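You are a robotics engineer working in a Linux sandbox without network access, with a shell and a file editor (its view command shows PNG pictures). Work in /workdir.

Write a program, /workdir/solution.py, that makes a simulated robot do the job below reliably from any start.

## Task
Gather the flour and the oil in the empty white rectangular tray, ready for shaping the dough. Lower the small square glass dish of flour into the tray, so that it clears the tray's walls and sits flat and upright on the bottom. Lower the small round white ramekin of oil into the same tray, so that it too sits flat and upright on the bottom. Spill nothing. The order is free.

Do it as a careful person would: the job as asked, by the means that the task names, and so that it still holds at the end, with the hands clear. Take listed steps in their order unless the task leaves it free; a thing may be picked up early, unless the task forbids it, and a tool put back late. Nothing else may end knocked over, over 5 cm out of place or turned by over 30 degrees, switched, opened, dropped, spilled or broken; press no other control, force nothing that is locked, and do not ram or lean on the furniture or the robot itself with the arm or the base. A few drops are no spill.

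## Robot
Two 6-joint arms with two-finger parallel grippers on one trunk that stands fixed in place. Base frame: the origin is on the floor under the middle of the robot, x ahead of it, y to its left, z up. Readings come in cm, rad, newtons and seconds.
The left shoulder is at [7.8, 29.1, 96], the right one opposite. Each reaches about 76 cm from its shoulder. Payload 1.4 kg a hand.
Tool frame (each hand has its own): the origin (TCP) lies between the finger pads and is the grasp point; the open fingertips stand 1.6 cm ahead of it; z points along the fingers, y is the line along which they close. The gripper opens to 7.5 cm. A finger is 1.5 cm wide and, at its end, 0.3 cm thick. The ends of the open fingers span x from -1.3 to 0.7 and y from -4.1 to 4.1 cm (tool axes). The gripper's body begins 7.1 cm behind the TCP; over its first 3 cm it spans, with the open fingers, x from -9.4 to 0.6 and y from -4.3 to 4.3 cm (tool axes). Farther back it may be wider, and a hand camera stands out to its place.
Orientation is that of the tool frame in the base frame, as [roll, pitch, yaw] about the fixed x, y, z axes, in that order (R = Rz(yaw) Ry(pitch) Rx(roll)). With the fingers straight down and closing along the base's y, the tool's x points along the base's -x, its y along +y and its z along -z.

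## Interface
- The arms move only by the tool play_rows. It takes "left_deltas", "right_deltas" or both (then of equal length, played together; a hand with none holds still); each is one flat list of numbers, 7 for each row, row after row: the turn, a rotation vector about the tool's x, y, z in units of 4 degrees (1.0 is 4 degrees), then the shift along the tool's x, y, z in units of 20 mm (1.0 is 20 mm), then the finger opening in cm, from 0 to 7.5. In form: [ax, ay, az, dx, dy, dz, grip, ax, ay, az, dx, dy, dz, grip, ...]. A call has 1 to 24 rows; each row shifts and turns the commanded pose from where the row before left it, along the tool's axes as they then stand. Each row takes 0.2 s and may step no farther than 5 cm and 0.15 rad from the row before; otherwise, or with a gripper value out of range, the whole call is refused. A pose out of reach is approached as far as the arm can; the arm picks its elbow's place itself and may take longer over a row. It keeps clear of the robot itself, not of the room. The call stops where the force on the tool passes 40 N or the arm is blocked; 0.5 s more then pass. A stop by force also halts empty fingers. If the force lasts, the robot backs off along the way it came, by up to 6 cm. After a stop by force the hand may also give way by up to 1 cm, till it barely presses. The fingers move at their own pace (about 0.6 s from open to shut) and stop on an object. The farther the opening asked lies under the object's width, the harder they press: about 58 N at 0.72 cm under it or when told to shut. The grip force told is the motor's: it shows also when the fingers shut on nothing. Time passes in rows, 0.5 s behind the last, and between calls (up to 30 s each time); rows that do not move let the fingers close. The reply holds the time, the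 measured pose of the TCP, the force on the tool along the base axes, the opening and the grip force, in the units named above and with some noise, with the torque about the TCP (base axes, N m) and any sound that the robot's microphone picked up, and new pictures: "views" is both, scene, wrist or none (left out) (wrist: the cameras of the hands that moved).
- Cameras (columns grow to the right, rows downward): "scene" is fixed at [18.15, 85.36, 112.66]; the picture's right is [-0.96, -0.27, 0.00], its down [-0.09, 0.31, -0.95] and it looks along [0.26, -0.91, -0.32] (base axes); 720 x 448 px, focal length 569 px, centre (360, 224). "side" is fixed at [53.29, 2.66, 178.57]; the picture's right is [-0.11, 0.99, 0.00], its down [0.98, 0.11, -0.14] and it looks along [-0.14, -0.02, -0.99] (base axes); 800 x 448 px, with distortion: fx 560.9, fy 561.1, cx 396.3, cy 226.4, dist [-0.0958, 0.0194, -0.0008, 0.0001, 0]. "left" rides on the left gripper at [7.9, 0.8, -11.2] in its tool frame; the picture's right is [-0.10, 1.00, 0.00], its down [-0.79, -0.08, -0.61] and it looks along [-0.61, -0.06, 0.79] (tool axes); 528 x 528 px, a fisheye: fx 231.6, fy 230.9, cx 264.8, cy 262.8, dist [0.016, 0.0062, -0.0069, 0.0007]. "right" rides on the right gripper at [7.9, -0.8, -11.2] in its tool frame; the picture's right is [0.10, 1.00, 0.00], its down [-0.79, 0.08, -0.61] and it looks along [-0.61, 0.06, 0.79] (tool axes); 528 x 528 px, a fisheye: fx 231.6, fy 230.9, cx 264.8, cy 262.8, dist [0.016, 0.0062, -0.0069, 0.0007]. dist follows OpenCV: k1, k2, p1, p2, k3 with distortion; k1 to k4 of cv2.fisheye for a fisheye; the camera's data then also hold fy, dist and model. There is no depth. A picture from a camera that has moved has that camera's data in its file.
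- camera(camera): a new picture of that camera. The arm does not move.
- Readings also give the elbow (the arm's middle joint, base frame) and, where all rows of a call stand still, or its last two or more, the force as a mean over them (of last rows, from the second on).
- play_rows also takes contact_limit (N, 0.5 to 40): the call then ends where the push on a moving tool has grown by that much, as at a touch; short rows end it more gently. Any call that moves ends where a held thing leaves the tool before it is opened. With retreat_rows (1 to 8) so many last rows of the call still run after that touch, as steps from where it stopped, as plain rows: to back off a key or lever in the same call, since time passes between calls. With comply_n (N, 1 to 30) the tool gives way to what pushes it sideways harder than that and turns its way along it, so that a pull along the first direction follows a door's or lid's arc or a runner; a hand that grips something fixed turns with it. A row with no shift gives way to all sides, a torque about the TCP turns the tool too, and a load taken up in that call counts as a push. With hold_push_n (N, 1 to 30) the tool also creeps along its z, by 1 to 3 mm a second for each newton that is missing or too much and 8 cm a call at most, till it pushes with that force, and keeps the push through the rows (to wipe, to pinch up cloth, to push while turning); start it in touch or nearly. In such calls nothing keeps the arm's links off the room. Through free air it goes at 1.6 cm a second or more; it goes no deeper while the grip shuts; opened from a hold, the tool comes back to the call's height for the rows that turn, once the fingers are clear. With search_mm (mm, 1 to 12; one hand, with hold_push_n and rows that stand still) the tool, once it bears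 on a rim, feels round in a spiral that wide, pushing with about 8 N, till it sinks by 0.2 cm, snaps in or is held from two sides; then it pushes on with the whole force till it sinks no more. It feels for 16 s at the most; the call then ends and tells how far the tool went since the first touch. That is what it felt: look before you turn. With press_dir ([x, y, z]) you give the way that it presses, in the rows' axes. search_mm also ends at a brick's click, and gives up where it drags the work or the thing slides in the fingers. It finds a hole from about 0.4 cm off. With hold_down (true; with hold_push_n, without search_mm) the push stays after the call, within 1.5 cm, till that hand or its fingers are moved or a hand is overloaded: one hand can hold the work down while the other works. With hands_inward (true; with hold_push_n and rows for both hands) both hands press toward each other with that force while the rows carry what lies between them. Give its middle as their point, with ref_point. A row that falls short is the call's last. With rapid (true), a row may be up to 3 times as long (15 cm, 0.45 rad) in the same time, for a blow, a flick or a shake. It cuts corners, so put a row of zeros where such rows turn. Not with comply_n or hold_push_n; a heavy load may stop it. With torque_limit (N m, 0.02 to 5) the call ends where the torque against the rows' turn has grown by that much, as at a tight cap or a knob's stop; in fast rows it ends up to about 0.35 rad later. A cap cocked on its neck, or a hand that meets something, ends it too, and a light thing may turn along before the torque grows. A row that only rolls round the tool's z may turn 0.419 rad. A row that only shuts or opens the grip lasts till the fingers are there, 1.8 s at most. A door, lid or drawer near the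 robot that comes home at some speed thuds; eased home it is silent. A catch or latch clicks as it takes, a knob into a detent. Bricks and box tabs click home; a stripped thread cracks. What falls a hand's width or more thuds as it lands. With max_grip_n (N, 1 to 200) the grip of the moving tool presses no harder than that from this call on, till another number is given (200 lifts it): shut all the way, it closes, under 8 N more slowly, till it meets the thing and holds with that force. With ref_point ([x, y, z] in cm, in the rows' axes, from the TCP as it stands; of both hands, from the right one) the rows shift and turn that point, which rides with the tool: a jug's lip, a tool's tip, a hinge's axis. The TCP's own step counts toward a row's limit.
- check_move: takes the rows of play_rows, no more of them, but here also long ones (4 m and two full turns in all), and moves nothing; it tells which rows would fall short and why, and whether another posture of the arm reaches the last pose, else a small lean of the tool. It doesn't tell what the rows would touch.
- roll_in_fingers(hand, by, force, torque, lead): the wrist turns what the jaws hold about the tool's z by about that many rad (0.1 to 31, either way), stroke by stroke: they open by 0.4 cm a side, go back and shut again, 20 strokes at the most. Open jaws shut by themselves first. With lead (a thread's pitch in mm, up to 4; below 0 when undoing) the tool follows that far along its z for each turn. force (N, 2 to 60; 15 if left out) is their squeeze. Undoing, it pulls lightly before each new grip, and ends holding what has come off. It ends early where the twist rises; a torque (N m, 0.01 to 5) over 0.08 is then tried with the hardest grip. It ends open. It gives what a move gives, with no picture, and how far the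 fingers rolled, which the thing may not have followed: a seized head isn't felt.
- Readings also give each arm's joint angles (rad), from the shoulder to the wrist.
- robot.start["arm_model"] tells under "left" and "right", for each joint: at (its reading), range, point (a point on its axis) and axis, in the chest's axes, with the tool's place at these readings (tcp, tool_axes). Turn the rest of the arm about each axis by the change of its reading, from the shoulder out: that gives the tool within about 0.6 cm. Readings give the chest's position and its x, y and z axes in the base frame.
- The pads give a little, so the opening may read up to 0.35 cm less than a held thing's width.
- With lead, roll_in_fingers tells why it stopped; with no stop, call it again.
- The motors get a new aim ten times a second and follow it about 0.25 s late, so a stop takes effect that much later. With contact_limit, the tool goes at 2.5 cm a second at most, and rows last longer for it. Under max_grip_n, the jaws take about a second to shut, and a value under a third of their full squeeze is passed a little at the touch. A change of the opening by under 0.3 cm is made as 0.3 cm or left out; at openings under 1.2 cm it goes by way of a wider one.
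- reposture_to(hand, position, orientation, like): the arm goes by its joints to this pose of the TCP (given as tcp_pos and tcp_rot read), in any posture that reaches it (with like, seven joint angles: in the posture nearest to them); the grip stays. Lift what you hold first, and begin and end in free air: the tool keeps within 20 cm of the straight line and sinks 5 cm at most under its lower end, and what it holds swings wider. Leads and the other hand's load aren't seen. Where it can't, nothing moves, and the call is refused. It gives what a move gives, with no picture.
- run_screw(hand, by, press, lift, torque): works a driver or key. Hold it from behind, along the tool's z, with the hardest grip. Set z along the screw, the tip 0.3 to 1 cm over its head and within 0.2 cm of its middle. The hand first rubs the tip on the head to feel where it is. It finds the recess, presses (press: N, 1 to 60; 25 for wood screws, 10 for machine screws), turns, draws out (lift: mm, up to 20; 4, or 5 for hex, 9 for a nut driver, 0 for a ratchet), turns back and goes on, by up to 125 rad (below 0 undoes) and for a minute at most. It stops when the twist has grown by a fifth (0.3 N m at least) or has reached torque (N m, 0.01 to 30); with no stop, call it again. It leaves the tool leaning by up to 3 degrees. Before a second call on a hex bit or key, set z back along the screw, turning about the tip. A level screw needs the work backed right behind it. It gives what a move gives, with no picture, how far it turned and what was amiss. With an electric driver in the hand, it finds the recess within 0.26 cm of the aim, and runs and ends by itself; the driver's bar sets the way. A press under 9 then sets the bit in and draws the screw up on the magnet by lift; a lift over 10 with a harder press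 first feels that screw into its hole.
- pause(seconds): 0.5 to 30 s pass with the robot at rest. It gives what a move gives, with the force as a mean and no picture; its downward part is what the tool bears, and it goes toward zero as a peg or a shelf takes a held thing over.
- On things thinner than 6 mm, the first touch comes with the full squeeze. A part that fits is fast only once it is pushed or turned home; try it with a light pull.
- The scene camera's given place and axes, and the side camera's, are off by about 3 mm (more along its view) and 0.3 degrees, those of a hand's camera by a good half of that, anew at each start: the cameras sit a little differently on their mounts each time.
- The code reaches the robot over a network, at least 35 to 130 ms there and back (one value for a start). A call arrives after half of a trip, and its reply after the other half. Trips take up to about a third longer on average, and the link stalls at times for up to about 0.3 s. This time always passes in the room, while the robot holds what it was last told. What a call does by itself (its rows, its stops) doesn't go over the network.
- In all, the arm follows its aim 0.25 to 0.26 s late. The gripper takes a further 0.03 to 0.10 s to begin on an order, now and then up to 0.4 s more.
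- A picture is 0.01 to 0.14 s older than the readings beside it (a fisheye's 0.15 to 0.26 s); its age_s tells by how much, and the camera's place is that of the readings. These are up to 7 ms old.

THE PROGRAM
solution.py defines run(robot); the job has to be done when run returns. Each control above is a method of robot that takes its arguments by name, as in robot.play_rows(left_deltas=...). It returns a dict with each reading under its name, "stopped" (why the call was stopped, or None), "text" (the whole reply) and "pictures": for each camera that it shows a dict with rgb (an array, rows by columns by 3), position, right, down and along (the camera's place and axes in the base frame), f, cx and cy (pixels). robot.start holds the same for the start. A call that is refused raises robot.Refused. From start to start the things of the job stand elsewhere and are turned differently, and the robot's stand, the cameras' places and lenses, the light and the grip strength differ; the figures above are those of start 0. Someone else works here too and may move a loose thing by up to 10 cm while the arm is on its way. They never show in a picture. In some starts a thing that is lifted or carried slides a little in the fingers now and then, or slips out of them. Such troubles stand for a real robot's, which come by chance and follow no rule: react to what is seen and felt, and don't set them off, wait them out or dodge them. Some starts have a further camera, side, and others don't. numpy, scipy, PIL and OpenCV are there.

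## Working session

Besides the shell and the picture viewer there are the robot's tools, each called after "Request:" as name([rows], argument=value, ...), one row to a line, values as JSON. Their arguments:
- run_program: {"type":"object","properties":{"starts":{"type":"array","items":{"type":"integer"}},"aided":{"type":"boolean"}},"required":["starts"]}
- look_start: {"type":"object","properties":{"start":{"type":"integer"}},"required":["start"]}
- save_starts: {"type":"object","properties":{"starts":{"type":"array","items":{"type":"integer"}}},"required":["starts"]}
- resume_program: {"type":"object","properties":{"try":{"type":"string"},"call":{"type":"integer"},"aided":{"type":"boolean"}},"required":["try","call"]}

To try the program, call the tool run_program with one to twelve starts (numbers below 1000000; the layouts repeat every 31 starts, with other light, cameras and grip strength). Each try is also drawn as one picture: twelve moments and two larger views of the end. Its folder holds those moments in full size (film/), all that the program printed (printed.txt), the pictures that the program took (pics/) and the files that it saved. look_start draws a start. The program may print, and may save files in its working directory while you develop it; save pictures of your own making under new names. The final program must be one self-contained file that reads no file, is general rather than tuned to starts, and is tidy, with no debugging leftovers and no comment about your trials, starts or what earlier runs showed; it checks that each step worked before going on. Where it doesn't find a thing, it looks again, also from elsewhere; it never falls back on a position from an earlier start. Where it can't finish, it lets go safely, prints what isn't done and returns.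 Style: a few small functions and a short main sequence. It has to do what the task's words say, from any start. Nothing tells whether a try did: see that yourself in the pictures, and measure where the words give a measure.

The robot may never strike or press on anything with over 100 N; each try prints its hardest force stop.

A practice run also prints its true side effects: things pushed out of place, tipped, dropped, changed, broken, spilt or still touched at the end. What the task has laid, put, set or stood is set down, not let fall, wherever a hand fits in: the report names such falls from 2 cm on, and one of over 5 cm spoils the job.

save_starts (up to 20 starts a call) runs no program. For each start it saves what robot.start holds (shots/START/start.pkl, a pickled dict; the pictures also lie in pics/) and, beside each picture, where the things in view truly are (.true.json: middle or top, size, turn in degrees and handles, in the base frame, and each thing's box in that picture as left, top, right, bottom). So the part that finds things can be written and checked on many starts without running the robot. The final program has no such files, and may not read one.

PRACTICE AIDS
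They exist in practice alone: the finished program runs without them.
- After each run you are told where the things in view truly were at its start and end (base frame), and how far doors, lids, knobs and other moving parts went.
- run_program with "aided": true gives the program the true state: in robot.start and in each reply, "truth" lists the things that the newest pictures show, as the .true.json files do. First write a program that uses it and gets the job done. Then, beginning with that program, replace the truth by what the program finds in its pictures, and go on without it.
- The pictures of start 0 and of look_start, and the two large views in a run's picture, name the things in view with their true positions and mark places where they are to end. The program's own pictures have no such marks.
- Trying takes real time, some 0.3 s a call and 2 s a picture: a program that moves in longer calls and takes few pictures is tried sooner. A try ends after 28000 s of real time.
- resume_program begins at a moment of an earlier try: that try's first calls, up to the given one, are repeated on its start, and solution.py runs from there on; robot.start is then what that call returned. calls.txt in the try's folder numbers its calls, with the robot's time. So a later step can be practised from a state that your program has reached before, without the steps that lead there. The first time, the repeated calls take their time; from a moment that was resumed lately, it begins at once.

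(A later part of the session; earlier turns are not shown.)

```bash
cd /workdir && ls && wc -l core.py solution.py && cat core.py | sed -n 1,420p
```

```text
avg.py
cap.py
capl.py
caps
core.py
core_v1.py
core_v2.py
core_v3.py
core_v4.py
core_v5.py
crop.py
data.py
e1.py
e2.py
e3.py
fake.py
fin.py
grips.py
harness.py
harness2.py
kin.py
lib0.py
meas.py
mv.py
o1.txt
o2.txt
pics
rel.py
replay.py
runs
sheet.py
shots
solution.py
start0
t1.py
t10.py
t11.py
t12.pkl
t12.py
t13.py
t14.py
t15.py
t16.py
t17.py
t18.py
t19.py
t2.py
t20.py
t21.py
t3.py
t4.py
t5.py
t6.py
t7.pkl
t7.py
t8.py
t8_011.pkl
t8_012.pkl
t8s.py
t9.py
tab.py
tc.py
tclear.py
tdet.py
tfeat.py
tl.py
tplan.py
v
vis0.py
vis1.py
vis2.py
  818 core.py
  873 solution.py
 1691 total
"""Put the glass dish of flour and the ramekin of oil into the white tray.

Both dishes are wider than the jaws, so each is pinched by its wall. The hand cameras
find a thing by fitting its outline, which also tells how far the hand truly leans.
A dish too far off for a steep grip is first set down nearer and taken anew.
Lengths are in cm and angles in rad, in the base frame.
"""
from collections import namedtuple
from contextlib import suppress
from dataclasses import dataclass, replace
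from functools import cache

import cv2
import numpy as np
from scipy.spatial.transform import Rotation

UP = np.array([0.0, 0.0, 1.0])
TABLE = 76.0
TRAY_FLOOR = 0.4
LOW, HIGH = 3.0, 8.0                # height of a carried dish's foot: over the table, over rims
SAG = 0.8                           # how far a loaded hand hangs below its reading
JAWS_TO_TAKE, JAWS_TO_LEAVE = 3.2, 2.4
TILTS = np.radians(np.arange(18, 67, 3))
STEEP = np.radians(43)              # tilted farther, the hand camera hangs lower than the rims
HEADINGS = np.radians(np.arange(0, 360, 10))
CAMERA = np.array([7.9, 0.0, -11.2])
BASES = {"left": np.array([6.0, 30.0, 96.0]), "right": np.array([6.0, -30.0, 96.0])}
LOOKOUTS = [(45, 15), (58, -12), (45, -50), (35, 35), (68, 8), (33, -10), (62, -45), (60, 40)]

# The outline that shows: a rounded box, narrower by taper at its foot.
Body = namedtuple("Body", "half corner taper foot top")
# A dish's wall: its radius and rim height, how deep the fingers go and how it leans between them.
Wall = namedtuple("Wall", "radius rim depth hang")
# outer: half widths over all; period: the turn after which it looks the same; noise: how far the real
# outline strays from the body; fair, good: the least match that is believed where the thing is
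# expected, and elsewhere; slot: its place along the tray.
Kind = namedtuple("Kind", "name body outer period noise fair good wall slot", defaults=(None, None))
FLOUR = Kind("flour dish", Body((4.67, 4.67), 1.6, 0.4, 0.5, 4.25), (5.4, 5.4), np.pi / 2, 0.45, 0.42, 0.6,
             Wall(4.9, 5.2, 3.0, np.radians(10.5)), 5.7)
OIL = Kind("ramekin", Body((4.47, 4.47), 4.47, 0.3, 0.0, 4.5), (4.5, 4.5), 0.0, 0.12, 0.7, 0.85,
           Wall(4.1, 4.6, 2.35, np.radians(1)), 6.7)
TRAY = Kind("tray", Body((8.5, 14.0), 2.0, 0.0, 0.0, 5.0), (8.5, 14.0), np.pi, 0.15, 0.6, 0.87)
DISHES = (FLOUR, OIL)

Sight = namedtuple("Sight", "thing lean match seen doubt oil rough", defaults=(None, 1.0, 1.0, 0.0, 0.0, 0.0))
Load = namedtuple("Load", "kind place axes")        # a held dish, in the tool frame
Plan = namedtuple("Plan", "cost hand side tilt heading goal swing final", defaults=(True,))


class Trouble(Exception):
    """A step did not work."""


# ---------------------------------------------------------------- geometry

def turn(vector):
    return Rotation.from_rotvec(vector).as_matrix()


def turn_of(matrix):
    return Rotation.from_matrix(matrix).as_rotvec()


def level(heading):
    return np.stack([np.cos(heading), np.sin(heading), 0 * heading], -1)


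def wrap(angle, period=2 * np.pi):
    return (angle + period / 2) % period - period / 2


def nearest_yaw(yaw, wanted, period):
    """Of the turns at which a thing looks the same, the one nearest to the wanted one."""
    return wanted + wrap(yaw - wanted, period) if period else wanted


def dot(a, b):
    return (a * b).sum(-1)


def tool_axes(heading, tilt, roll=0.0):
    """Fingers down, tilted toward the heading, then rolled about the heading."""
    heading, tilt, roll = np.broadcast_arrays(heading, tilt, roll)
    ahead, roll, tilt = level(heading), roll[..., None], tilt[..., None]
    y = np.cross(UP, ahead) * np.cos(roll) + UP * np.sin(roll)
    z = ahead * np.sin(tilt) - np.cross(ahead, y) * np.cos(tilt)
    return np.stack([np.cross(y, z), y, z], -1)


def posture(name, tcp, axes):
    """An arm's stretch from shoulder to wrist, and its wrist's pitch and roll, at these poses."""
    x, z = axes[..., 0], axes[..., 2]
    wrist = tcp - 16.63 * z - 4.4 * x - BASES[name]
    out = level(np.arctan2(wrist[..., 1], wrist[..., 0]))
    across = np.cross(UP, out)
    link = z - dot(z, across)[..., None] * across
    link /= np.linalg.norm(link, axis=-1, keepdims=True)
    joint = wrist - 7.4 * link - 2.0 * out
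    stretch = np.linalg.norm(joint, axis=-1)
    forearm = np.arctan2(dot(joint, out), joint[..., 2]) + np.arccos(np.minimum(stretch / 51.62, 1))
    pitch = np.arctan2(dot(link, out), link[..., 2]) % (2 * np.pi) - forearm - 0.24
    x_unrolled = np.cross(across, link)
    return stretch, pitch, np.arctan2(dot(x, np.cross(z, x_unrolled)), dot(x, x_unrolled))


@dataclass
class Thing:
    """A thing that stands upright, with the middle of its foot at place."""
    kind: Kind
    place: np.ndarray
    yaw: float

    @property
    def axes(self):
        return turn(UP * self.yaw)

    def gap(self, points):
        """How far points lie outside the thing, seen from above."""
        corner = self.kind.body.corner
        q = np.abs((points - self.place) @ self.axes)[..., :2] - self.kind.outer + corner
        return np.linalg.norm(np.maximum(q, 0), axis=-1) + np.minimum(q.max(-1), 0) - corner

    def distance(self, other):
        return np.linalg.norm((self.place - other.place)[:2])

    def holds(self, other):
        return other.kind is not self.kind and self.gap(other.place) < 1 - other.kind.outer[0]

    def moved(self, old, new):
        """This thing, carried along with another from its old pose to its new one."""
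        return Thing(self.kind, new.place + new.axes @ old.axes.T @ (self.place - old.place),
                     self.yaw + new.yaw - old.yaw)


# ---------------------------------------------------------------- seeing

class View:
    """One picture of a hand camera, with the hand's known lean taken out."""

    def __init__(self, hand):
        self.camera = camera = hand.reading["pictures"][hand.name]
        self.tcp, self.tool = hand.pose()
        self.height = self.tcp[2] - TABLE - (SAG if hand.load else 0.0)
        fix = self.tool @ hand.lean.T @ self.tool.T
        self.eye = self.tcp + (np.asarray(camera["position"]) - self.tcp) @ fix
        self.axes = np.array([camera["right"], camera["down"], camera["along"]]) @ fix
        soft = cv2.GaussianBlur(camera["rgb"].astype(np.float32), (0, 0), 0.9)
        self.free = cv2.circle(np.zeros(soft.shape[:2], np.float32), (264, 264), 260, 1, -1)
        self.free[328:] = 0
        finger = np.array([[0.7, 0, 1.6], [-0.8, 0, 1.6], [0.7, 0.3, 1.6], [-0.8, 0.3, 1.6],
                           [-6, 0, -4.5], [0.7, 0, -5.6], [0.7, 2.7, -5.6], [0.7, 2.3, -3.8]])
        for side in (1, -1):
            self.hide(self.tcp + ((finger + [0, hand.width() / 2, 0]) * [1, side, 1]) @ self.tool.T)
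        red, green, blue = np.log(soft + 12).transpose(2, 0, 1)
        pink = np.maximum(0, red + blue - 2 * green + 0.05)
        self.pale = 0.5 + 0.5 * np.tanh((0.55 - red + green - 1.5 * pink) / 0.35)   # wood is 0
        self.white = (self.pale > 0.6) & (blue - red < 0.2) & (blue > np.percentile(blue[self.free > 0], 20) + 0.3)
        self.light = green
        self.olive = (green - blue - 1.5 * np.abs(red - green)).clip(0)
        grain = np.sqrt(cv2.cornerMinEigenVal(soft.mean(-1), 7).clip(0))
        self.rough = ((grain / np.median(grain[self.free > 0]) - 1.5) / 1.5).clip(0, 1)
        self.rough *= cv2.erode(self.white.astype(np.uint8), np.ones((9, 9), np.uint8))

    def project(self, points):
        camera, seen = self.camera, (points - self.eye) @ self.axes.T
        off_axis = np.hypot(seen[..., 0], seen[..., 1]) + 1e-9
        angle = np.arctan2(off_axis, seen[..., 2])
        bent = angle * np.polyval([*camera["dist"][3::-1], 1], np.minimum(angle, 1.4) ** 2)
        focal = np.array([camera["f"], camera["fy"]])
        return seen[..., :2] * (bent / off_axis)[..., None] * focal + [camera["cx"], camera["cy"]]

    def cover(self, points):
        hull = cv2.convexHull(self.project(points).astype(np.int32))
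        return cv2.fillConvexPoly(np.zeros(self.free.shape, np.uint8), hull, 1)

    def hide(self, points):
        self.free[cv2.dilate(self.cover(points), np.ones((7, 7), np.uint8)) > 0] = 0

    def read(self, image, pixels):
        """The image at these pixels; nan where they are hidden."""
        grid = (pixels - 0.5).astype(np.float32).reshape(len(pixels), -1, 2)
        value, free = (cv2.remap(i, grid, None, cv2.INTER_LINEAR) for i in (image, self.free))
        return np.where(free > 0.99, value, np.nan).reshape(pixels.shape[:-1])

    def mean(self, image, points):
        """The image's mean over each row of points; nan where most of them are hidden."""
        values = self.read(image, self.project(points))
        count = np.isfinite(values).sum(1)
        return np.nansum(values, 1) / np.where(count > 0.4 * values.shape[1], count, np.nan)


@cache
def ring(body, count=72):
    """Points round the body's top edge, at height 0, and their outward normals."""
    a, b = np.array(body.half) - body.corner
    angles = np.r_[np.linspace(np.arange(4), np.arange(1, 5), 9, axis=1).ravel(), 4] * np.pi / 2
    centres = np.repeat([[a, b, 0], [-a, b, 0], [-a, -b, 0], [a, -b, 0], [a, b, 0]], [9] * 4 + [1], 0)
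    path = centres + body.corner * level(angles)
    run = np.r_[0, np.cumsum(np.linalg.norm(np.diff(path, axis=0), axis=1) + 1e-9)]
    at = (np.arange(count) + 0.5) / count * run[-1]
    return np.stack([np.interp(at, run, c) for c in path.T], 1), level(np.interp(at, run, angles))


def rims(body, scale=1.0):
    """The body's lower and upper edge, scaled about its middle."""
    (points, normals), middle = ring(body), UP * (body.foot + body.top) / 2
    edges = np.array([points - body.taper * normals + UP * body.foot, points + UP * body.top])
    return middle + scale * (edges - middle)


def outline(body, eye):
    """Points and tangents of the outline seen from eye, in the body's own frame."""
    (foot, top), normals = rims(body), ring(body)[1]
    facing = dot(normals * (body.top - body.foot) - UP * body.taper, eye - top) > 0
    points, tangents = [np.where(facing[:, None], foot, top)], [np.cross(UP, normals)]
    for k in np.flatnonzero(facing != np.roll(facing, 1)):
        k -= facing[k]
        points.append(foot[k] + np.linspace(0.1, 0.8, 7)[:, None] * (top[k] - foot[k]))
        tangents.append(np.tile((top[k] - foot[k]) / 5, (7, 1)))
    return np.vstack(points), np.vstack(tangents)


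def match_edges(view, kind, place, axes, width):
    """Outline points, the sharp pale edges near them, their normals and how well they match."""
    points, tangents = outline(kind.body, axes.T @ (view.eye - place))
    pixels = view.project(place + points @ axes.T)
    normals = (view.project(place + (points + 0.05 * tangents) @ axes.T) - pixels)[:, ::-1] * [1, -1]
    normals *= np.sign(dot(normals, pixels - view.project(place + 2.5 * axes[:, 2])))[:, None]
    normals /= np.linalg.norm(normals, axis=1, keepdims=True) + 1e-9
    span = int(2.5 * width) + 1
    steps = np.arange(-span - 5, span + 6)
    line, light = (view.read(i, pixels[:, None] + steps[:, None] * normals[:, None]) for i in (view.pale, view.light))
    fine, broad = line[:, 3:-7] - line[:, 7:-3], line[:, :-10] - line[:, 10:]
    glare = (light[:, 7:-3] - light[:, 3:-7]).clip(0, 0.15) * (np.minimum(line[:, 3:-7], line[:, 7:-3]) > 0.55)
    edge = np.nan_to_num(np.fmax(np.fmin(fine, 1.6 * fine - 0.6 * broad), glare * (kind in DISHES))) ** 2
    near = np.exp(-0.5 * (steps[5:-5] / width) ** 2)
    pull = (edge / (edge + 0.25 ** 2) * near) ** 2
    shift = pull @ steps[5:-5] / (pull.sum(1) + 1e-12)
    match = (edge / (edge + 0.08 ** 2) * near).max(1)
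    match[np.isnan(fine[:, span])] = np.nan
    return points, pixels + normals * shift[:, None], normals, match


def fit(view, kind, place, axes, prior, search=1.5):
    """The pose whose outline suits the picture and the prior; its match, share in sight and doubt in cm."""
    scale = view.camera["f"] / np.linalg.norm(view.eye - place)
    finest = max(1.3, 0.13 * scale)
    for width in np.geomspace(max(search * scale, finest), finest, 14):
        points, edges, normals, match = match_edges(view, kind, place, axes, width)
        weight = np.sqrt(np.nan_to_num(match)) / np.hypot(width, 2 * kind.noise * scale)

        def misfit(step):
            p, a = place + step[:3], turn(step[3:]) @ axes
            return np.r_[weight * dot(view.project(p + points @ a.T) - edges, normals), prior(p, a)]

        now = misfit(np.zeros(6))
        slope = np.stack([(misfit(1e-4 * e) - now) / 1e-4 for e in np.eye(6)], 1)
        spread = np.linalg.inv(slope.T @ slope + np.diag([0.03] * 3 + [3] * 3))
        step = -1.2 * spread @ slope.T @ now
        place, axes = place + step[:3], turn(step[3:]) @ axes
    points, _, _, match = match_edges(view, kind, place, axes, finest)
    size = np.isfinite(match) / np.linalg.norm(place + points @ axes.T - view.eye, axis=1)
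    doubt = np.sqrt(np.linalg.eigvalsh(spread[:2, :2])[1])
    return place, axes, np.nan_to_num(match) @ size / (size.sum() + 1e-9), np.isfinite(match).mean(), doubt


def is_white(view, kind, place, axes):
    """Whether no wood shows inside an outline, and it is light but for the oil and the shade."""
    inside = view.cover(place + np.vstack(rims(kind.body, 0.85)) @ axes.T) * view.free > 0
    pale, white = (0.6, 0.75) if kind is TRAY else (0.45, 0.3)
    return inside.sum() > 30 and (view.pale[inside] > pale).mean() > 0.88 and view.white[inside].mean() > white


def patch(body, scale, height):
    """Points that fill a level patch shaped like the body."""
    return np.vstack(ring(body, 16)[0] * scale * np.sqrt(np.linspace(0.1, 1, 4))[:, None, None]) + UP * height


def oiliness(view, places, axes):
    """How much more olive the middle of a ramekin at each of these places is than its rim."""
    middle, rim = patch(OIL.body, 0.4, 3.2), ring(OIL.body, 24)[0] * 0.95 + UP * 4.5
    return np.subtract(*(view.mean(view.olive, places[:, None] + p @ axes.T) for p in (middle, rim)))


def roughness(view, places, axes):
    """How grainy the top of a dish of flour at each of these places is, from 0 to 1."""
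    return view.mean(view.rough, places[:, None] + patch(FLOUR.body, 0.85, FLOUR.body.top) @ axes.T)


def sight(view, guess, sure=np.inf, search=1.5):
    """Fit a standing thing near a guess that is sure to so many cm; None if it isn't there."""
    def prior(p, a):
        height = a[:, 2] @ (view.tcp - p) - view.height
        twist = turn_of(a @ guess.axes.T)[2]
        return np.r_[a[:2, 2] / 0.04, height / 0.6, (p - guess.place)[:2] / sure, twist * 20 / sure]

    place, axes, match, seen, doubt = fit(view, guess.kind, guess.place, guess.axes, prior, search)
    if axes[2, 2] < np.cos(0.17) or not is_white(view, guess.kind, place, axes):
        return None
    lean = turn(np.cross(axes[:, 2], UP))
    upright, ray = lean @ axes, view.eye - place - 3.2 * UP
    thing = Thing(guess.kind, view.tcp + lean @ (place - view.tcp), np.arctan2(upright[1, 0], upright[0, 0]))
    oil = oiliness(view, place[None], axes)[0] if ray[2] > 0.5 * np.linalg.norm(ray) else np.nan
    return Sight(thing, lean, match, seen, doubt, oil, roughness(view, place[None], axes)[0])


def likely_places(view, kind, centre, radius):
    """The few poses round the centre whose outline best parts pale from wood."""
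    step = 2.0 if kind is TRAY else 1.0
    grid = np.mgrid[-radius:radius:step, -radius:radius:step, 0:1].reshape(3, -1).T + [*centre[:2], TABLE]
    in_reach = (grid[:, 0] > 18) & (np.hypot(grid[:, 0] - 6, abs(grid[:, 1]) - 30) < 85)
    grid = grid[in_reach & (np.linalg.norm(grid - view.eye, axis=1) < 68)]
    if len(grid):
        grid = grid[~(view.read(view.pale, view.project(grid[None] + UP * 3))[0] < 0.6)]
    if not len(grid):
        return []
    yaws = np.arange(0, kind.period or 0.1, np.radians(10 if kind is TRAY else 15))
    scores = []
    for yaw in yaws:
        points, normals = (v @ turn(UP * yaw).T for v in ring(kind.body, 28))
        points = grid[:, None] + points
        points[..., 2] += np.where(dot(points - view.eye, normals) > 0, kind.body.top, kind.body.foot)
        inner, outer = (view.read(view.pale, view.project(points + s * normals)) for s in (-1.2 * step, step))
        scores.append(np.nan_to_num((inner - outer).clip(-0.1, 0.5), nan=0.12).mean(1))
    score, turned, found = np.max(scores, 0), np.argmax(scores, 0), []
    while len(found) < 5 and score.max() > 0.15:
        best = score.argmax()
        found.append(Thing(kind, grid[best], yaws[turned[best]]))
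        score[np.linalg.norm(grid - grid[best], axis=1) < 4] = 0
    return found


def detect(view, kind, centre, radius):
    """The sights of this kind round the centre, but for those that show the wrong contents."""
    sights = filter(None, (sight(view, guess) for guess in likely_places(view, kind, centre, radius)))
    return [s for s in sights if not {TRAY: False, OIL: s.oil < 0.1, FLOUR: s.oil > 0.06 or s.rough < 0.4}[kind]]


def quality(found):
    """How far a sight can be trusted by itself; a dish has to be seen from above."""
    if not found or found.thing.kind in DISHES and np.isnan(found.oil + found.rough):
        return 0.0
    return found.match * min(1.0, found.seen + 0.15)


def track(view, last, others):
    """The thing where it was last seen or nearby; None if the picture doesn't tell."""
    kind, near = last.kind, sight(view, last, sure=2.0, search=2.0)
    sights = [s for s in detect(view, kind, last.place, 14) if s.match > kind.good and s.doubt < 1]
    if kind is TRAY:
        sights = [s for s in sights if abs(wrap(s.thing.yaw - last.yaw, kind.period)) < 0.8]
    else:
        sights = [s for s in sights if all(o.gap(s.thing.place) > 2 for o in others)]
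    if near and near.match > kind.fair and (kind in DISHES or last.gap(view.tcp) < 3):
        sights.append(near._replace(match=near.match + 0.03))
    return max((s for s in sights if s.seen > 0.2), key=lambda s: (s.match - kind.fair) * s.seen, default=None)


def contents(view, tray):
    """The dishes in the tray: on its white, smooth floor they show by their oil and their flour."""
    grid = np.mgrid[-4:4.1:0.5, -10:10.1:0.5, 0:1].reshape(3, -1).T @ tray.axes.T + tray.place + UP * TRAY_FLOOR
    found = {}
    for kind, mark, enough in ((OIL, oiliness, 0.1), (FLOUR, roughness, 0.5)):
        score = np.nan_to_num(mark(view, grid, tray.axes))
        for other in found.values():
            score[other.gap(grid) < 3.5] = 0
        if score.max() > enough:
            weights = (score - 0.8 * score.max()).clip(0)
            found[kind] = Thing(kind, weights @ grid / weights.sum(), tray.yaw)
    return found


# ---------------------------------------------------------------- moving

class Hand:
    def __init__(self, robot, name):
        self.robot, self.name, self.reading = robot, name, robot.start
        self.lean = np.eye(3)           # from the tool's axes as read to the true ones
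        self.aim = self.read_axes()     # the commanded axes, along which rows are given
        self.jaws = 7.5
        self.load = None

    def read_axes(self):
        return Rotation.from_euler("xyz", self.reading[self.name + "_tcp_rot"]).as_matrix()

    def pose(self):
        return np.array(self.reading[self.name + "_tcp_pos"]), self.read_axes() @ self.lean

    def width(self):
        return self.reading[self.name + "_grip_width"]

    def play(self, rows, **options):
        flat = [float(v) for row in rows for v in (*row, self.jaws)]
        self.reading = self.robot.play_rows(**{self.name + "_deltas": flat}, **options)
        if self.reading["stopped"] or np.linalg.norm(turn_of(self.aim.T @ self.read_axes())) > 0.15:
            self.aim = self.read_axes()
        if self.load and self.width() < 0.2:
            name, self.load = self.load.kind.name, None
            raise Trouble(f"the {name} has left the fingers")
        if self.reading["stopped"]:
            raise Trouble(self.reading["stopped"])

    def grip(self, opening):
        self.jaws = opening
        self.play(np.zeros((4, 6)))

    def step(self, shift, twist=np.zeros(3), speed=1.0):
        """Shift and turn the commanded pose along the base axes, easing in and out."""
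        count = min(24, int(max(np.linalg.norm(shift), np.linalg.norm(twist) / 0.04) / speed) + 2)
        shares = np.minimum(np.minimum(np.arange(1, count + 1), np.arange(count, 0, -1)), 2.0)
        rows = []
        for share in shares / shares.sum():
            rows.append([*(self.aim.T @ twist * share / np.radians(4)), *(self.aim.T @ shift * share / 2)])
            self.aim = turn(twist * share) @ self.aim
        self.play(rows)

    def move(self, tcp, axes, speed=1.0, within=None):
        """Go straight to a pose; with within, go on making up for the soft joints' lag."""
        for attempt in range(4 if within else 1):
            here, now = self.pose()
```

```bash
cd /workdir && cat core.py | sed -n 421,900p; cat meas.py
```

```text
            shift, twist = tcp - here, turn_of(axes @ now.T)
            if attempt and np.linalg.norm(shift) < within and np.linalg.norm(twist) < 0.035:
                return
            self.step(shift, twist, speed)
        if within and np.linalg.norm(tcp - self.pose()[0]) > within + 1.0:
            raise Trouble(f"the {self.name} hand does not get to its place")

    def hover(self, point, height=108.5):
        """Go high above the table, with the camera on a point of it."""
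        out = np.array(point[:2]) - BASES[self.name][:2]
        heading, distance = np.arctan2(out[1], out[0]), np.clip(np.linalg.norm(out) - 12, 27, 44)
        place = BASES[self.name] * [1, 1, 0] + distance * level(heading) + UP * height
        self.move(place, tool_axes(heading, np.radians(17 + 0.6 * (distance - 27))), speed=3)

    def park(self):
        self.hover(BASES[self.name] * [5, 1.5, 0], 106)

    def look(self):
        """A picture taken at rest."""
        for _ in range(3):
            before = self.pose()[0]
            self.play(np.zeros((1, 6)), views="wrist")
            if np.linalg.norm(self.pose()[0] - before) < 0.4:
                break
        return View(self)

    def learn_lean(self, found):
        """The clean outlines of the tray and the ramekin show which way is up."""
        if found.thing.kind is not FLOUR:
            self.lean = self.read_axes().T @ found.lean @ self.pose()[1]

    def check_load(self):
        """Whether the dish has slid in the jaws, and a picture with the dish masked out."""
        view, kind = self.look(), self.load.kind
        place, axes = view.tcp + view.tool @ self.load.place, view.tool @ self.load.axes
        hinge = np.cross(UP, place - view.tcp) / np.linalg.norm((place - view.tcp)[:2])

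        def pinched(p, a):
            slide, twist = p + a @ axes.T @ (view.tcp - place) - view.tcp, turn_of(a @ axes.T)
            return np.r_[slide @ view.tool / [1.0, 0.15, 1.0],
                         twist @ hinge / 0.15, twist @ view.tool[:, 1] / 0.05, twist[2] / 0.03]

        droop = turn(0.2 * hinge)
        guesses = (place, axes), (view.tcp + droop @ (place - view.tcp) - 1.3 * UP, droop @ axes)
        now, now_axes, match, *_ = max((fit(view, kind, *g, pinched, 1.0) for g in guesses), key=lambda f: f[2])
        slid = match > kind.good - 0.03 and place[2] - now[2] > 0.8
        if slid:
            place, axes = now, now_axes
            self.load = Load(kind, view.tool.T @ (place - view.tcp), view.tool.T @ axes)
        view.hide(place + np.vstack(rims(kind.body, 1.15)) @ axes.T)
        return slid, view

    def load_from(self, spot):
        """The way from a spot to the held dish's foot."""
        here, axes = self.pose()
        return here + axes @ self.load.place - spot.place

    def load_over(self, spot):
        return self.load_from(spot)[2]

    def pose_for(self, spot, height):
        """The tool's pose that holds the dish level at this height over a spot."""
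        axes = spot.axes @ self.load.axes.T
        tcp = spot.place + UP * height - axes @ self.load.place
        if (np.abs(posture(self.name, tcp, axes)) > [53, 1.62, 2.0]).any():
            raise Trouble(f"the {self.name} hand can't reach that far with its grip")
        return tcp, axes

    def bring(self, spot, height, speed=1.2, within=None):
        self.move(*self.pose_for(spot, height), speed, within)

    def glide(self, spot, height):
        """Move the held dish sideways; on the way the joints make up half of a lag in height themselves."""
        self.bring(spot, (height + self.load_over(spot)) / 2)

    def set_down(self, spot):
        """Lower the dish till the ground bears it."""
        over_rims = self.load_over(spot) > 5.5
        if over_rims:
            self.bring(spot, 6.0, within=0.6)
            self.bring(spot, 3.0)
        self.bring(spot, 1.0, speed=0.7)
        if over_rims and self.load_over(spot) > 3.3:
            raise Trouble(f"the {spot.kind.name} has met something on its way down")
        self.bring(spot, -0.3, speed=0.5)
        self.bring(spot, self.load_over(spot) - 0.7, speed=0.4)

    def let_go(self):
        """Open the jaws a little and draw them out upward."""
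        self.load = None
        if self.pose()[0][2] < TABLE + 20:
            self.grip(max(self.jaws, JAWS_TO_LEAVE))
            here, axes = self.pose()
            inward = (BASES[self.name] - here) * [1, 1, 0]
            self.move(here + 3.5 * UP, axes, speed=0.8)
            self.move(here + 11 * UP + 0.04 * inward, axes, speed=1.5)
            self.move(here + 18 * UP + 0.15 * inward, axes, speed=3)


# ---------------------------------------------------------------- planning

def grip_pose(kind, place, side, tilt, heading):
    """The tool's pose on a dish's wall; the dish lies to this side of the heading."""
    side, tilt, heading = np.broadcast_arrays(side, tilt, heading)
    wall, ahead = kind.wall, level(heading)
    depth = wall.depth * np.interp(tilt, [0.7, 1.05], [1.0, 0.7])
    height = wall.rim - depth + 1.6 * np.cos(tilt) + 0.7 * np.sin(tilt)
    back = np.interp(tilt, [0.7, 1.05], [0.5, 0.9])
    tcp = place - (side * wall.radius)[..., None] * np.cross(UP, ahead) - back[..., None] * ahead
    return tcp + height[..., None] * UP, tool_axes(heading, tilt, side * wall.hang)


def headings_for(thing):
    return thing.yaw + np.arange(4) * np.pi / 2 if thing.kind.period else HEADINGS


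def strain(name, thing, others, rise):
    """How awkward each grip on a thing is, by side, tilt and heading; inf where it can't be had."""
    side, tilt, heading = np.meshgrid([1, -1], TILTS, headings_for(thing), indexing="ij")
    tcp, axes = grip_pose(thing.kind, thing.place * [1, 1, 0] + UP * TABLE, side, tilt, heading)
    stretch, pitch, roll = posture(name, tcp + UP * rise, axes)
    camera, finger = tcp + axes @ CAMERA, tcp - 2.2 * side[..., None] * axes[..., 1]
    cost = ((tilt - 0.35) / 0.3) ** 2 + (roll / 0.7) ** 2 + (stretch - 49).clip(0) ** 2
    cost += 100 * (stretch - 51.3).clip(0)
    barred = (stretch > 52.8) | (abs(pitch) > 1.45) | (abs(roll) > 1.6)
    barred |= (camera[..., 0] < 20) & (camera[..., 2] < 91)
    for other in others:
        room = abs(other.gap(finger)) if other.kind is TRAY else other.gap(finger)
        cost += 2 * (1.5 - room).clip(0) ** 2
        barred |= (room < 0.3) | (tilt > STEEP) & (other.gap(camera) < 4)
    return np.where(barred, np.inf, cost)


def best_plan(dish, goals, others, hands, rise, bias=()):
    """The least awkward hand and grip that serve the dish both where it is and at a goal.

    bias holds earlier plans, each with the extra cost of a grip like its own.
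    """
    plans = []
    for hand in hands:
        taking = strain(hand.name, dish, others, rise)
        if rise > LOW + 1:
            taking[:, TILTS > STEEP] = np.inf
        for plan, extra in bias:
            if plan.hand is hand:
                taking[int(plan.side < 0)] += extra * np.exp(-4 * wrap(headings_for(dish) - plan.heading) ** 2)
        for goal in goals:
            swing = wrap(headings_for(goal) - headings_for(dish)[:, None])
            cost = taking[..., None] + strain(hand.name, goal, others, rise)[:, :, None] + 0.4 * swing ** 2
            cost[..., abs(swing) > 2.2] = np.inf
            s, t, a, b = np.unravel_index(cost.argmin(), cost.shape)
            plans.append(Plan(cost.min(), hand, (1, -1)[s], TILTS[t], headings_for(dish)[a], goal, swing[a, b]))
    return min(plans, key=lambda plan: plan.cost)


def slots(kind, tray, others):
    """Where a dish may go in the tray: at either end, or amid the room that the other one leaves."""
    along, offsets, end = tray.axes[:, 1], [kind.slot, -kind.slot], TRAY.outer[1] - 0.3
    for other in filter(tray.holds, others):
        at = (other.place - tray.place) @ along
        room = end + abs(at) - other.kind.outer[0]
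        if room < 2 * kind.outer[0] + 1.5:
            raise Trouble("no room is left in the tray")
        offsets = [-np.sign(at) * (end - room / 2)]
    return [Thing(kind, tray.place + offset * along + UP * TRAY_FLOOR, tray.yaw) for offset in offsets]


def legs(start, goal):
    """The ends of short, equal legs from one pose of a dish to another."""
    count = np.ceil(max(start.distance(goal) / 9, abs(goal.yaw - start.yaw) / 0.5))
    places, yaws = (np.linspace(a, b, int(count) + 1) for a, b in ((start.place, goal.place), (start.yaw, goal.yaw)))
    return [Thing(start.kind, place, yaw) for place, yaw in zip(places[1:], yaws[1:])]


def way_is_free(dish, goal, others, margin, behind=np.zeros(3)):
    """Whether a dish, and the hand camera behind it, can go low and straight to a goal."""
    path = dish.place + np.linspace(0, 1, 30)[:, None] * (goal.place - dish.place)
    size = np.hypot(*dish.kind.outer) if dish.kind.period else dish.kind.outer[0]
    rooms = [np.minimum(o.gap(path) - size, o.gap(path + behind) - 2) for o in others]
    return all(room.min() > min(margin, room[0] - 0.3) for room in rooms)


def free_spots(dish, others, corners):
    """Spots for a dish on the bare table between the places where the things first stood."""
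    places = [np.array([a, b, 8 - a - b]) / 8 @ corners for a in range(9) for b in range(9 - a)]
    return [replace(dish, place=place + UP * dish.place[2]) for place in places
            if min(o.gap(place) for o in others) > dish.kind.outer[0] + 4]


def make_plan(dish, tray, others, corners, hands, bias):
    """Straight into the tray if one steep grip serves; else to a free spot from which one does."""
    goals = slots(dish.kind, tray, others)
    plans = [best_plan(dish, goals, others, hands, HIGH, bias)]
    for spot in free_spots(dish, others, corners) if plans[0].cost > 15 else []:
        first = best_plan(dish, [spot], others, hands, LOW, bias)
        behind = -13.5 * level(first.heading) * (first.tilt > STEEP)
        if np.isfinite(first.cost) and spot.distance(dish) > 3 and way_is_free(dish, spot, others, 3.5, behind):
            then = best_plan(spot, goals, others, hands, HIGH)
            crowding = max(0, dish.kind.outer[0] + 7 - min(o.gap(spot.place) for o in others))
            cost = 0.2 * first.cost + then.cost + 0.1 * spot.distance(dish) + crowding ** 2
            plans.append(first._replace(cost=cost, final=False))
    plan = min(plans, key=lambda plan: plan.cost)
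    if not np.isfinite(plan.cost):
        raise Trouble(f"no grip reaches the {dish.kind.name}")
    return plan


# ---------------------------------------------------------------- the job

class Job:
    def __init__(self, robot):
        self.hands = [Hand(robot, name) for name in BASES]
        self.troubles = Trouble, robot.Refused
        self.to_do = DISHES     # the dishes not yet seen in the tray
        self.hand = None        # the one at work; the other stays parked
        self.things = {}        # where each was last seen; a held dish: where it could be put back
        self.handled = set()
        self.failed = []        # the last plan, till it has worked
        self.corners = None

    def call_up(self, hand):
        if hand is not self.hand:
            self.hand = next(other for other in self.hands if other is not hand)
            self.hand.park()
            self.hand = hand

    def others(self, kind):
        return [thing for thing in self.things.values() if thing.kind is not kind]

    def survey(self):
        """Look from one high place after another till the tray and both dishes have been seen well."""
        best = dict.fromkeys((TRAY, *DISHES))
        for kind, point in [(k, t.place) for k, t in self.things.items()] + [(None, p) for p in LOOKOUTS]:
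            if quality(best.get(kind)) > 0.75:
                continue
            self.call_up(min(self.hands, key=lambda h: np.hypot(*(BASES[h.name][:2] - point[:2]))))
            self.hand.hover(point)
            view = self.hand.look()
            ahead = view.tcp + 12 * view.axes[2]
            found = {k: max(detect(view, k, ahead, 45), key=quality, default=None) for k in best}
            if quality(found[TRAY]) > 0.75 and np.linalg.norm(found[TRAY].thing.place - view.eye) < 53:
                self.hand.learn_lean(found[TRAY])
                for k, dish in contents(View(self.hand), found[TRAY].thing).items():
                    if k in self.handled and self.things[TRAY].gap(dish.place) < 8:
                        found[k] = Sight(dish)
            best = {k: max(best[k], found[k], key=quality) for k in best}
            if all(quality(b) > 0.75 for b in best.values()):
                break
        for kind, found in best.items():
            if quality(found) < 0.7:
                raise Trouble(f"the {kind.name} is not to be seen")
        self.things = {kind: found.thing for kind, found in best.items()}
        self.to_do = [kind for kind in DISHES if not self.things[TRAY].holds(self.things[kind])]
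        if self.corners is None:
            self.corners = np.array([thing.place * [1, 1, 0] for thing in self.things.values()])

    def relocate(self, view, kind):
        """Find a thing where it was last seen, or nearby; returns whether it shows."""
        last = self.things[kind]
        found = track(view, last, self.others(kind))
        if not found:
            return False
        self.hand.learn_lean(found)
        now = replace(found.thing, yaw=nearest_yaw(found.thing.yaw, last.yaw, kind.period))
        for thing in filter(last.holds, self.others(kind)):
            self.things[thing.kind] = thing.moved(last, now)
        self.things[kind] = now
        return True

    def approach(self, kind):
        """Plan a grip, and look at the dish from above it till the plan suits what is seen."""
        plan = None
        for _ in range(4):
            dish, looked = self.things[kind], plan is not None
            bias = [(p, 2.0) for p in self.failed] + ([(plan, -2.5)] if looked else [])
            plan = make_plan(dish, self.things[TRAY], self.others(kind), self.corners, self.hands, bias)
            tcp, axes = grip_pose(kind, dish.place, plan.side, plan.tilt, plan.heading)
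            lookout = tcp + 12 * UP + (BASES[plan.hand.name] - tcp) * [0.06, 0.06, 0]
            here, now = plan.hand.pose()
            if looked and np.linalg.norm(lookout - here) < 4 and np.linalg.norm(turn_of(axes @ now.T)) < 0.4:
                break
            self.call_up(plan.hand)
            self.hand.jaws = JAWS_TO_TAKE
            self.hand.move(lookout, axes, speed=2.5)
            self.relocate(self.hand.look(), TRAY)
            if not self.relocate(View(self.hand), kind):
                raise Trouble(f"the {kind.name} is not where it was")
        return plan

    def take(self, kind, plan):
        """Lower the jaws round the wall, looking again on the way, and shut them."""
        def grip():
            dish = self.things[kind]
            return grip_pose(kind, dish.place, plan.side, plan.tilt, nearest_yaw(dish.yaw, plan.heading, kind.period))

        hand, planned = self.hand, self.things[kind]
        hand.move(grip()[0] + 4.5 * UP, grip()[1], within=0.5)
        if not self.relocate(hand.look(), kind) or self.things[kind].distance(planned) > 2.5:
            raise Trouble(f"the {kind.name} has been moved")
        hand.move(grip()[0] + 2.3 * UP, grip()[1])
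        hand.move(*grip(), within=0.4)
        self.relocate(hand.look(), kind)
        dish, (tcp, axes), (here, now) = self.things[kind], grip(), hand.pose()
        if np.linalg.norm(tcp - here) > 1.3:
            raise Trouble(f"the fingers did not get round the wall of the {kind.name}")
        hand.grip(0.0)
        if not 0.2 < hand.width() < 1.6:
            raise Trouble(f"the fingers missed the wall of the {kind.name}")
        held, across = now.T @ (dish.place - here), axes[:, 1] @ (dish.place - tcp)
        hand.load = Load(kind, np.array([held[0], across, held[2]]), axes.T @ dish.axes)
        self.handled.add(kind)

    def carry_low(self, goal, margin):
        """Lift the dish a little and take it toward the goal for as long as the way is free."""
        hand, kind = self.hand, goal.kind
        hand.bring(self.things[kind], LOW, speed=0.7, within=1.0)
        for ahead in legs(self.things[kind], goal):
            slid, view = hand.check_load()
            if slid:
                raise Trouble(f"the {kind.name} has slid in the fingers")
            self.relocate(view, TRAY)
            if not way_is_free(self.things[kind], ahead, self.others(kind), margin):
                break
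            hand.glide(ahead, LOW)
            self.things[kind] = ahead
        return self.things[kind]

    def carry_over(self, dish, goal):
        """Lift the dish above the rims and take it over its place in the tray; returns that place."""
        hand, kind = self.hand, dish.kind
        hand.bring(dish, HIGH, within=1.0)
        for _ in range(5):
            slid, view = hand.check_load()
            seen = self.relocate(view, TRAY)
            slot = min(slots(kind, self.things[TRAY], self.others(kind)), key=goal.distance)
            goal = replace(slot, yaw=nearest_yaw(slot.yaw, goal.yaw, kind.period))
            if dish.distance(goal) < 2.5:
                if not seen:
                    raise Trouble("the tray is no longer in sight")
                return goal
            if slid and not self.things[TRAY].holds(dish):
                raise Trouble(f"the {kind.name} has slid in the fingers")
            hand.pose_for(goal, HIGH)       # out of reach: don't set off
            for dish in legs(dish, goal):
                hand.glide(dish, HIGH)
        raise Trouble("the tray keeps moving")

    def shift(self):
        """Take the next dish into the tray, or to a spot from which the tray can be reached."""
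        kind = self.to_do[0]
        plan = self.approach(kind)
        self.failed = [plan]
        self.take(kind, plan)
        goal = replace(plan.goal, yaw=nearest_yaw(plan.goal.yaw, self.things[kind].yaw + plan.swing, kind.period))
        spot = self.carry_low(goal, 4.0 if plan.final else 2.5)
        if plan.final:
            spot = self.carry_over(spot, goal)
        self.hand.set_down(spot)
        self.things[kind], self.failed = spot, []
        self.hand.let_go()

    def put_back(self):
        """Set a held dish down on the nearest bare spot."""
        hand = self.hand
        if hand.load:
            spot = last = self.things[hand.load.kind]
            others = self.others(last.kind)
            if np.linalg.norm(hand.load_from(last)) > 5.5:
                if min(o.gap(last.place) for o in others) < last.kind.outer[0] + 1.5:
                    spot = min(free_spots(last, others, self.corners), key=last.distance, default=last)
                hand.step(UP * max(0.0, HIGH + 0.5 - hand.load_over(last)))
                hand.bring(spot, HIGH)
            hand.set_down(spot)
            self.things[spot.kind] = spot

    def attempt(self, step):
        """Run a step; if it fails, say why and free the hand. Returns whether it worked."""
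        try:
            step()
        except self.troubles as trouble:
            print(f"Setback: {trouble}.")
            for remedy in (self.put_back, self.hand.let_go):
                with suppress(*self.troubles):
                    remedy()
            return False
        return True


def run(robot):
    job = Job(robot)
    for moves_left in range(24, -1, -1):
        seen = job.attempt(job.survey) or job.attempt(job.survey)
        if not (seen and job.to_do and moves_left):
            break
        job.attempt(job.shift)
    job.attempt(job.hand.park)
    for kind in job.to_do:
        print(f"Not done: the {kind.name} has not been seen standing in the tray.")
import numpy as np,sys
def meas(name,f,fy,t,ty,o):
    a=np.radians(ty);R=np.array([[np.cos(a),-np.sin(a)],[np.sin(a),np.cos(a)]])
    F=(np.array(f)-t)@R;O=(np.array(o)-t)@R;y=np.radians((fy-ty+45)%90-45);h=5.4*(np.cos(y)+abs(np.sin(y))*0.7)
    q=np.abs(O-F)-5.4;gap=np.linalg.norm(np.maximum(q,0))-4.5
    print(name,'flour',F.round(1),'yaw%.0f'%np.degrees(y),'wall gap %.1f'%min(8.2-abs(F[0])-h,13.7-abs(F[1])-h),'| oil',O.round(1),'wall gap %.1f'%min(8.2-abs(O[0])-4.5,13.7-abs(O[1])-4.5),'| between %.1f'%gap)
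for l in sys.stdin:
    v=l.split();n=list(map(float,v[1:]));meas(v[0],n[0:2],n[2],np.array(n[3:5]),n[5],n[6:8])
```

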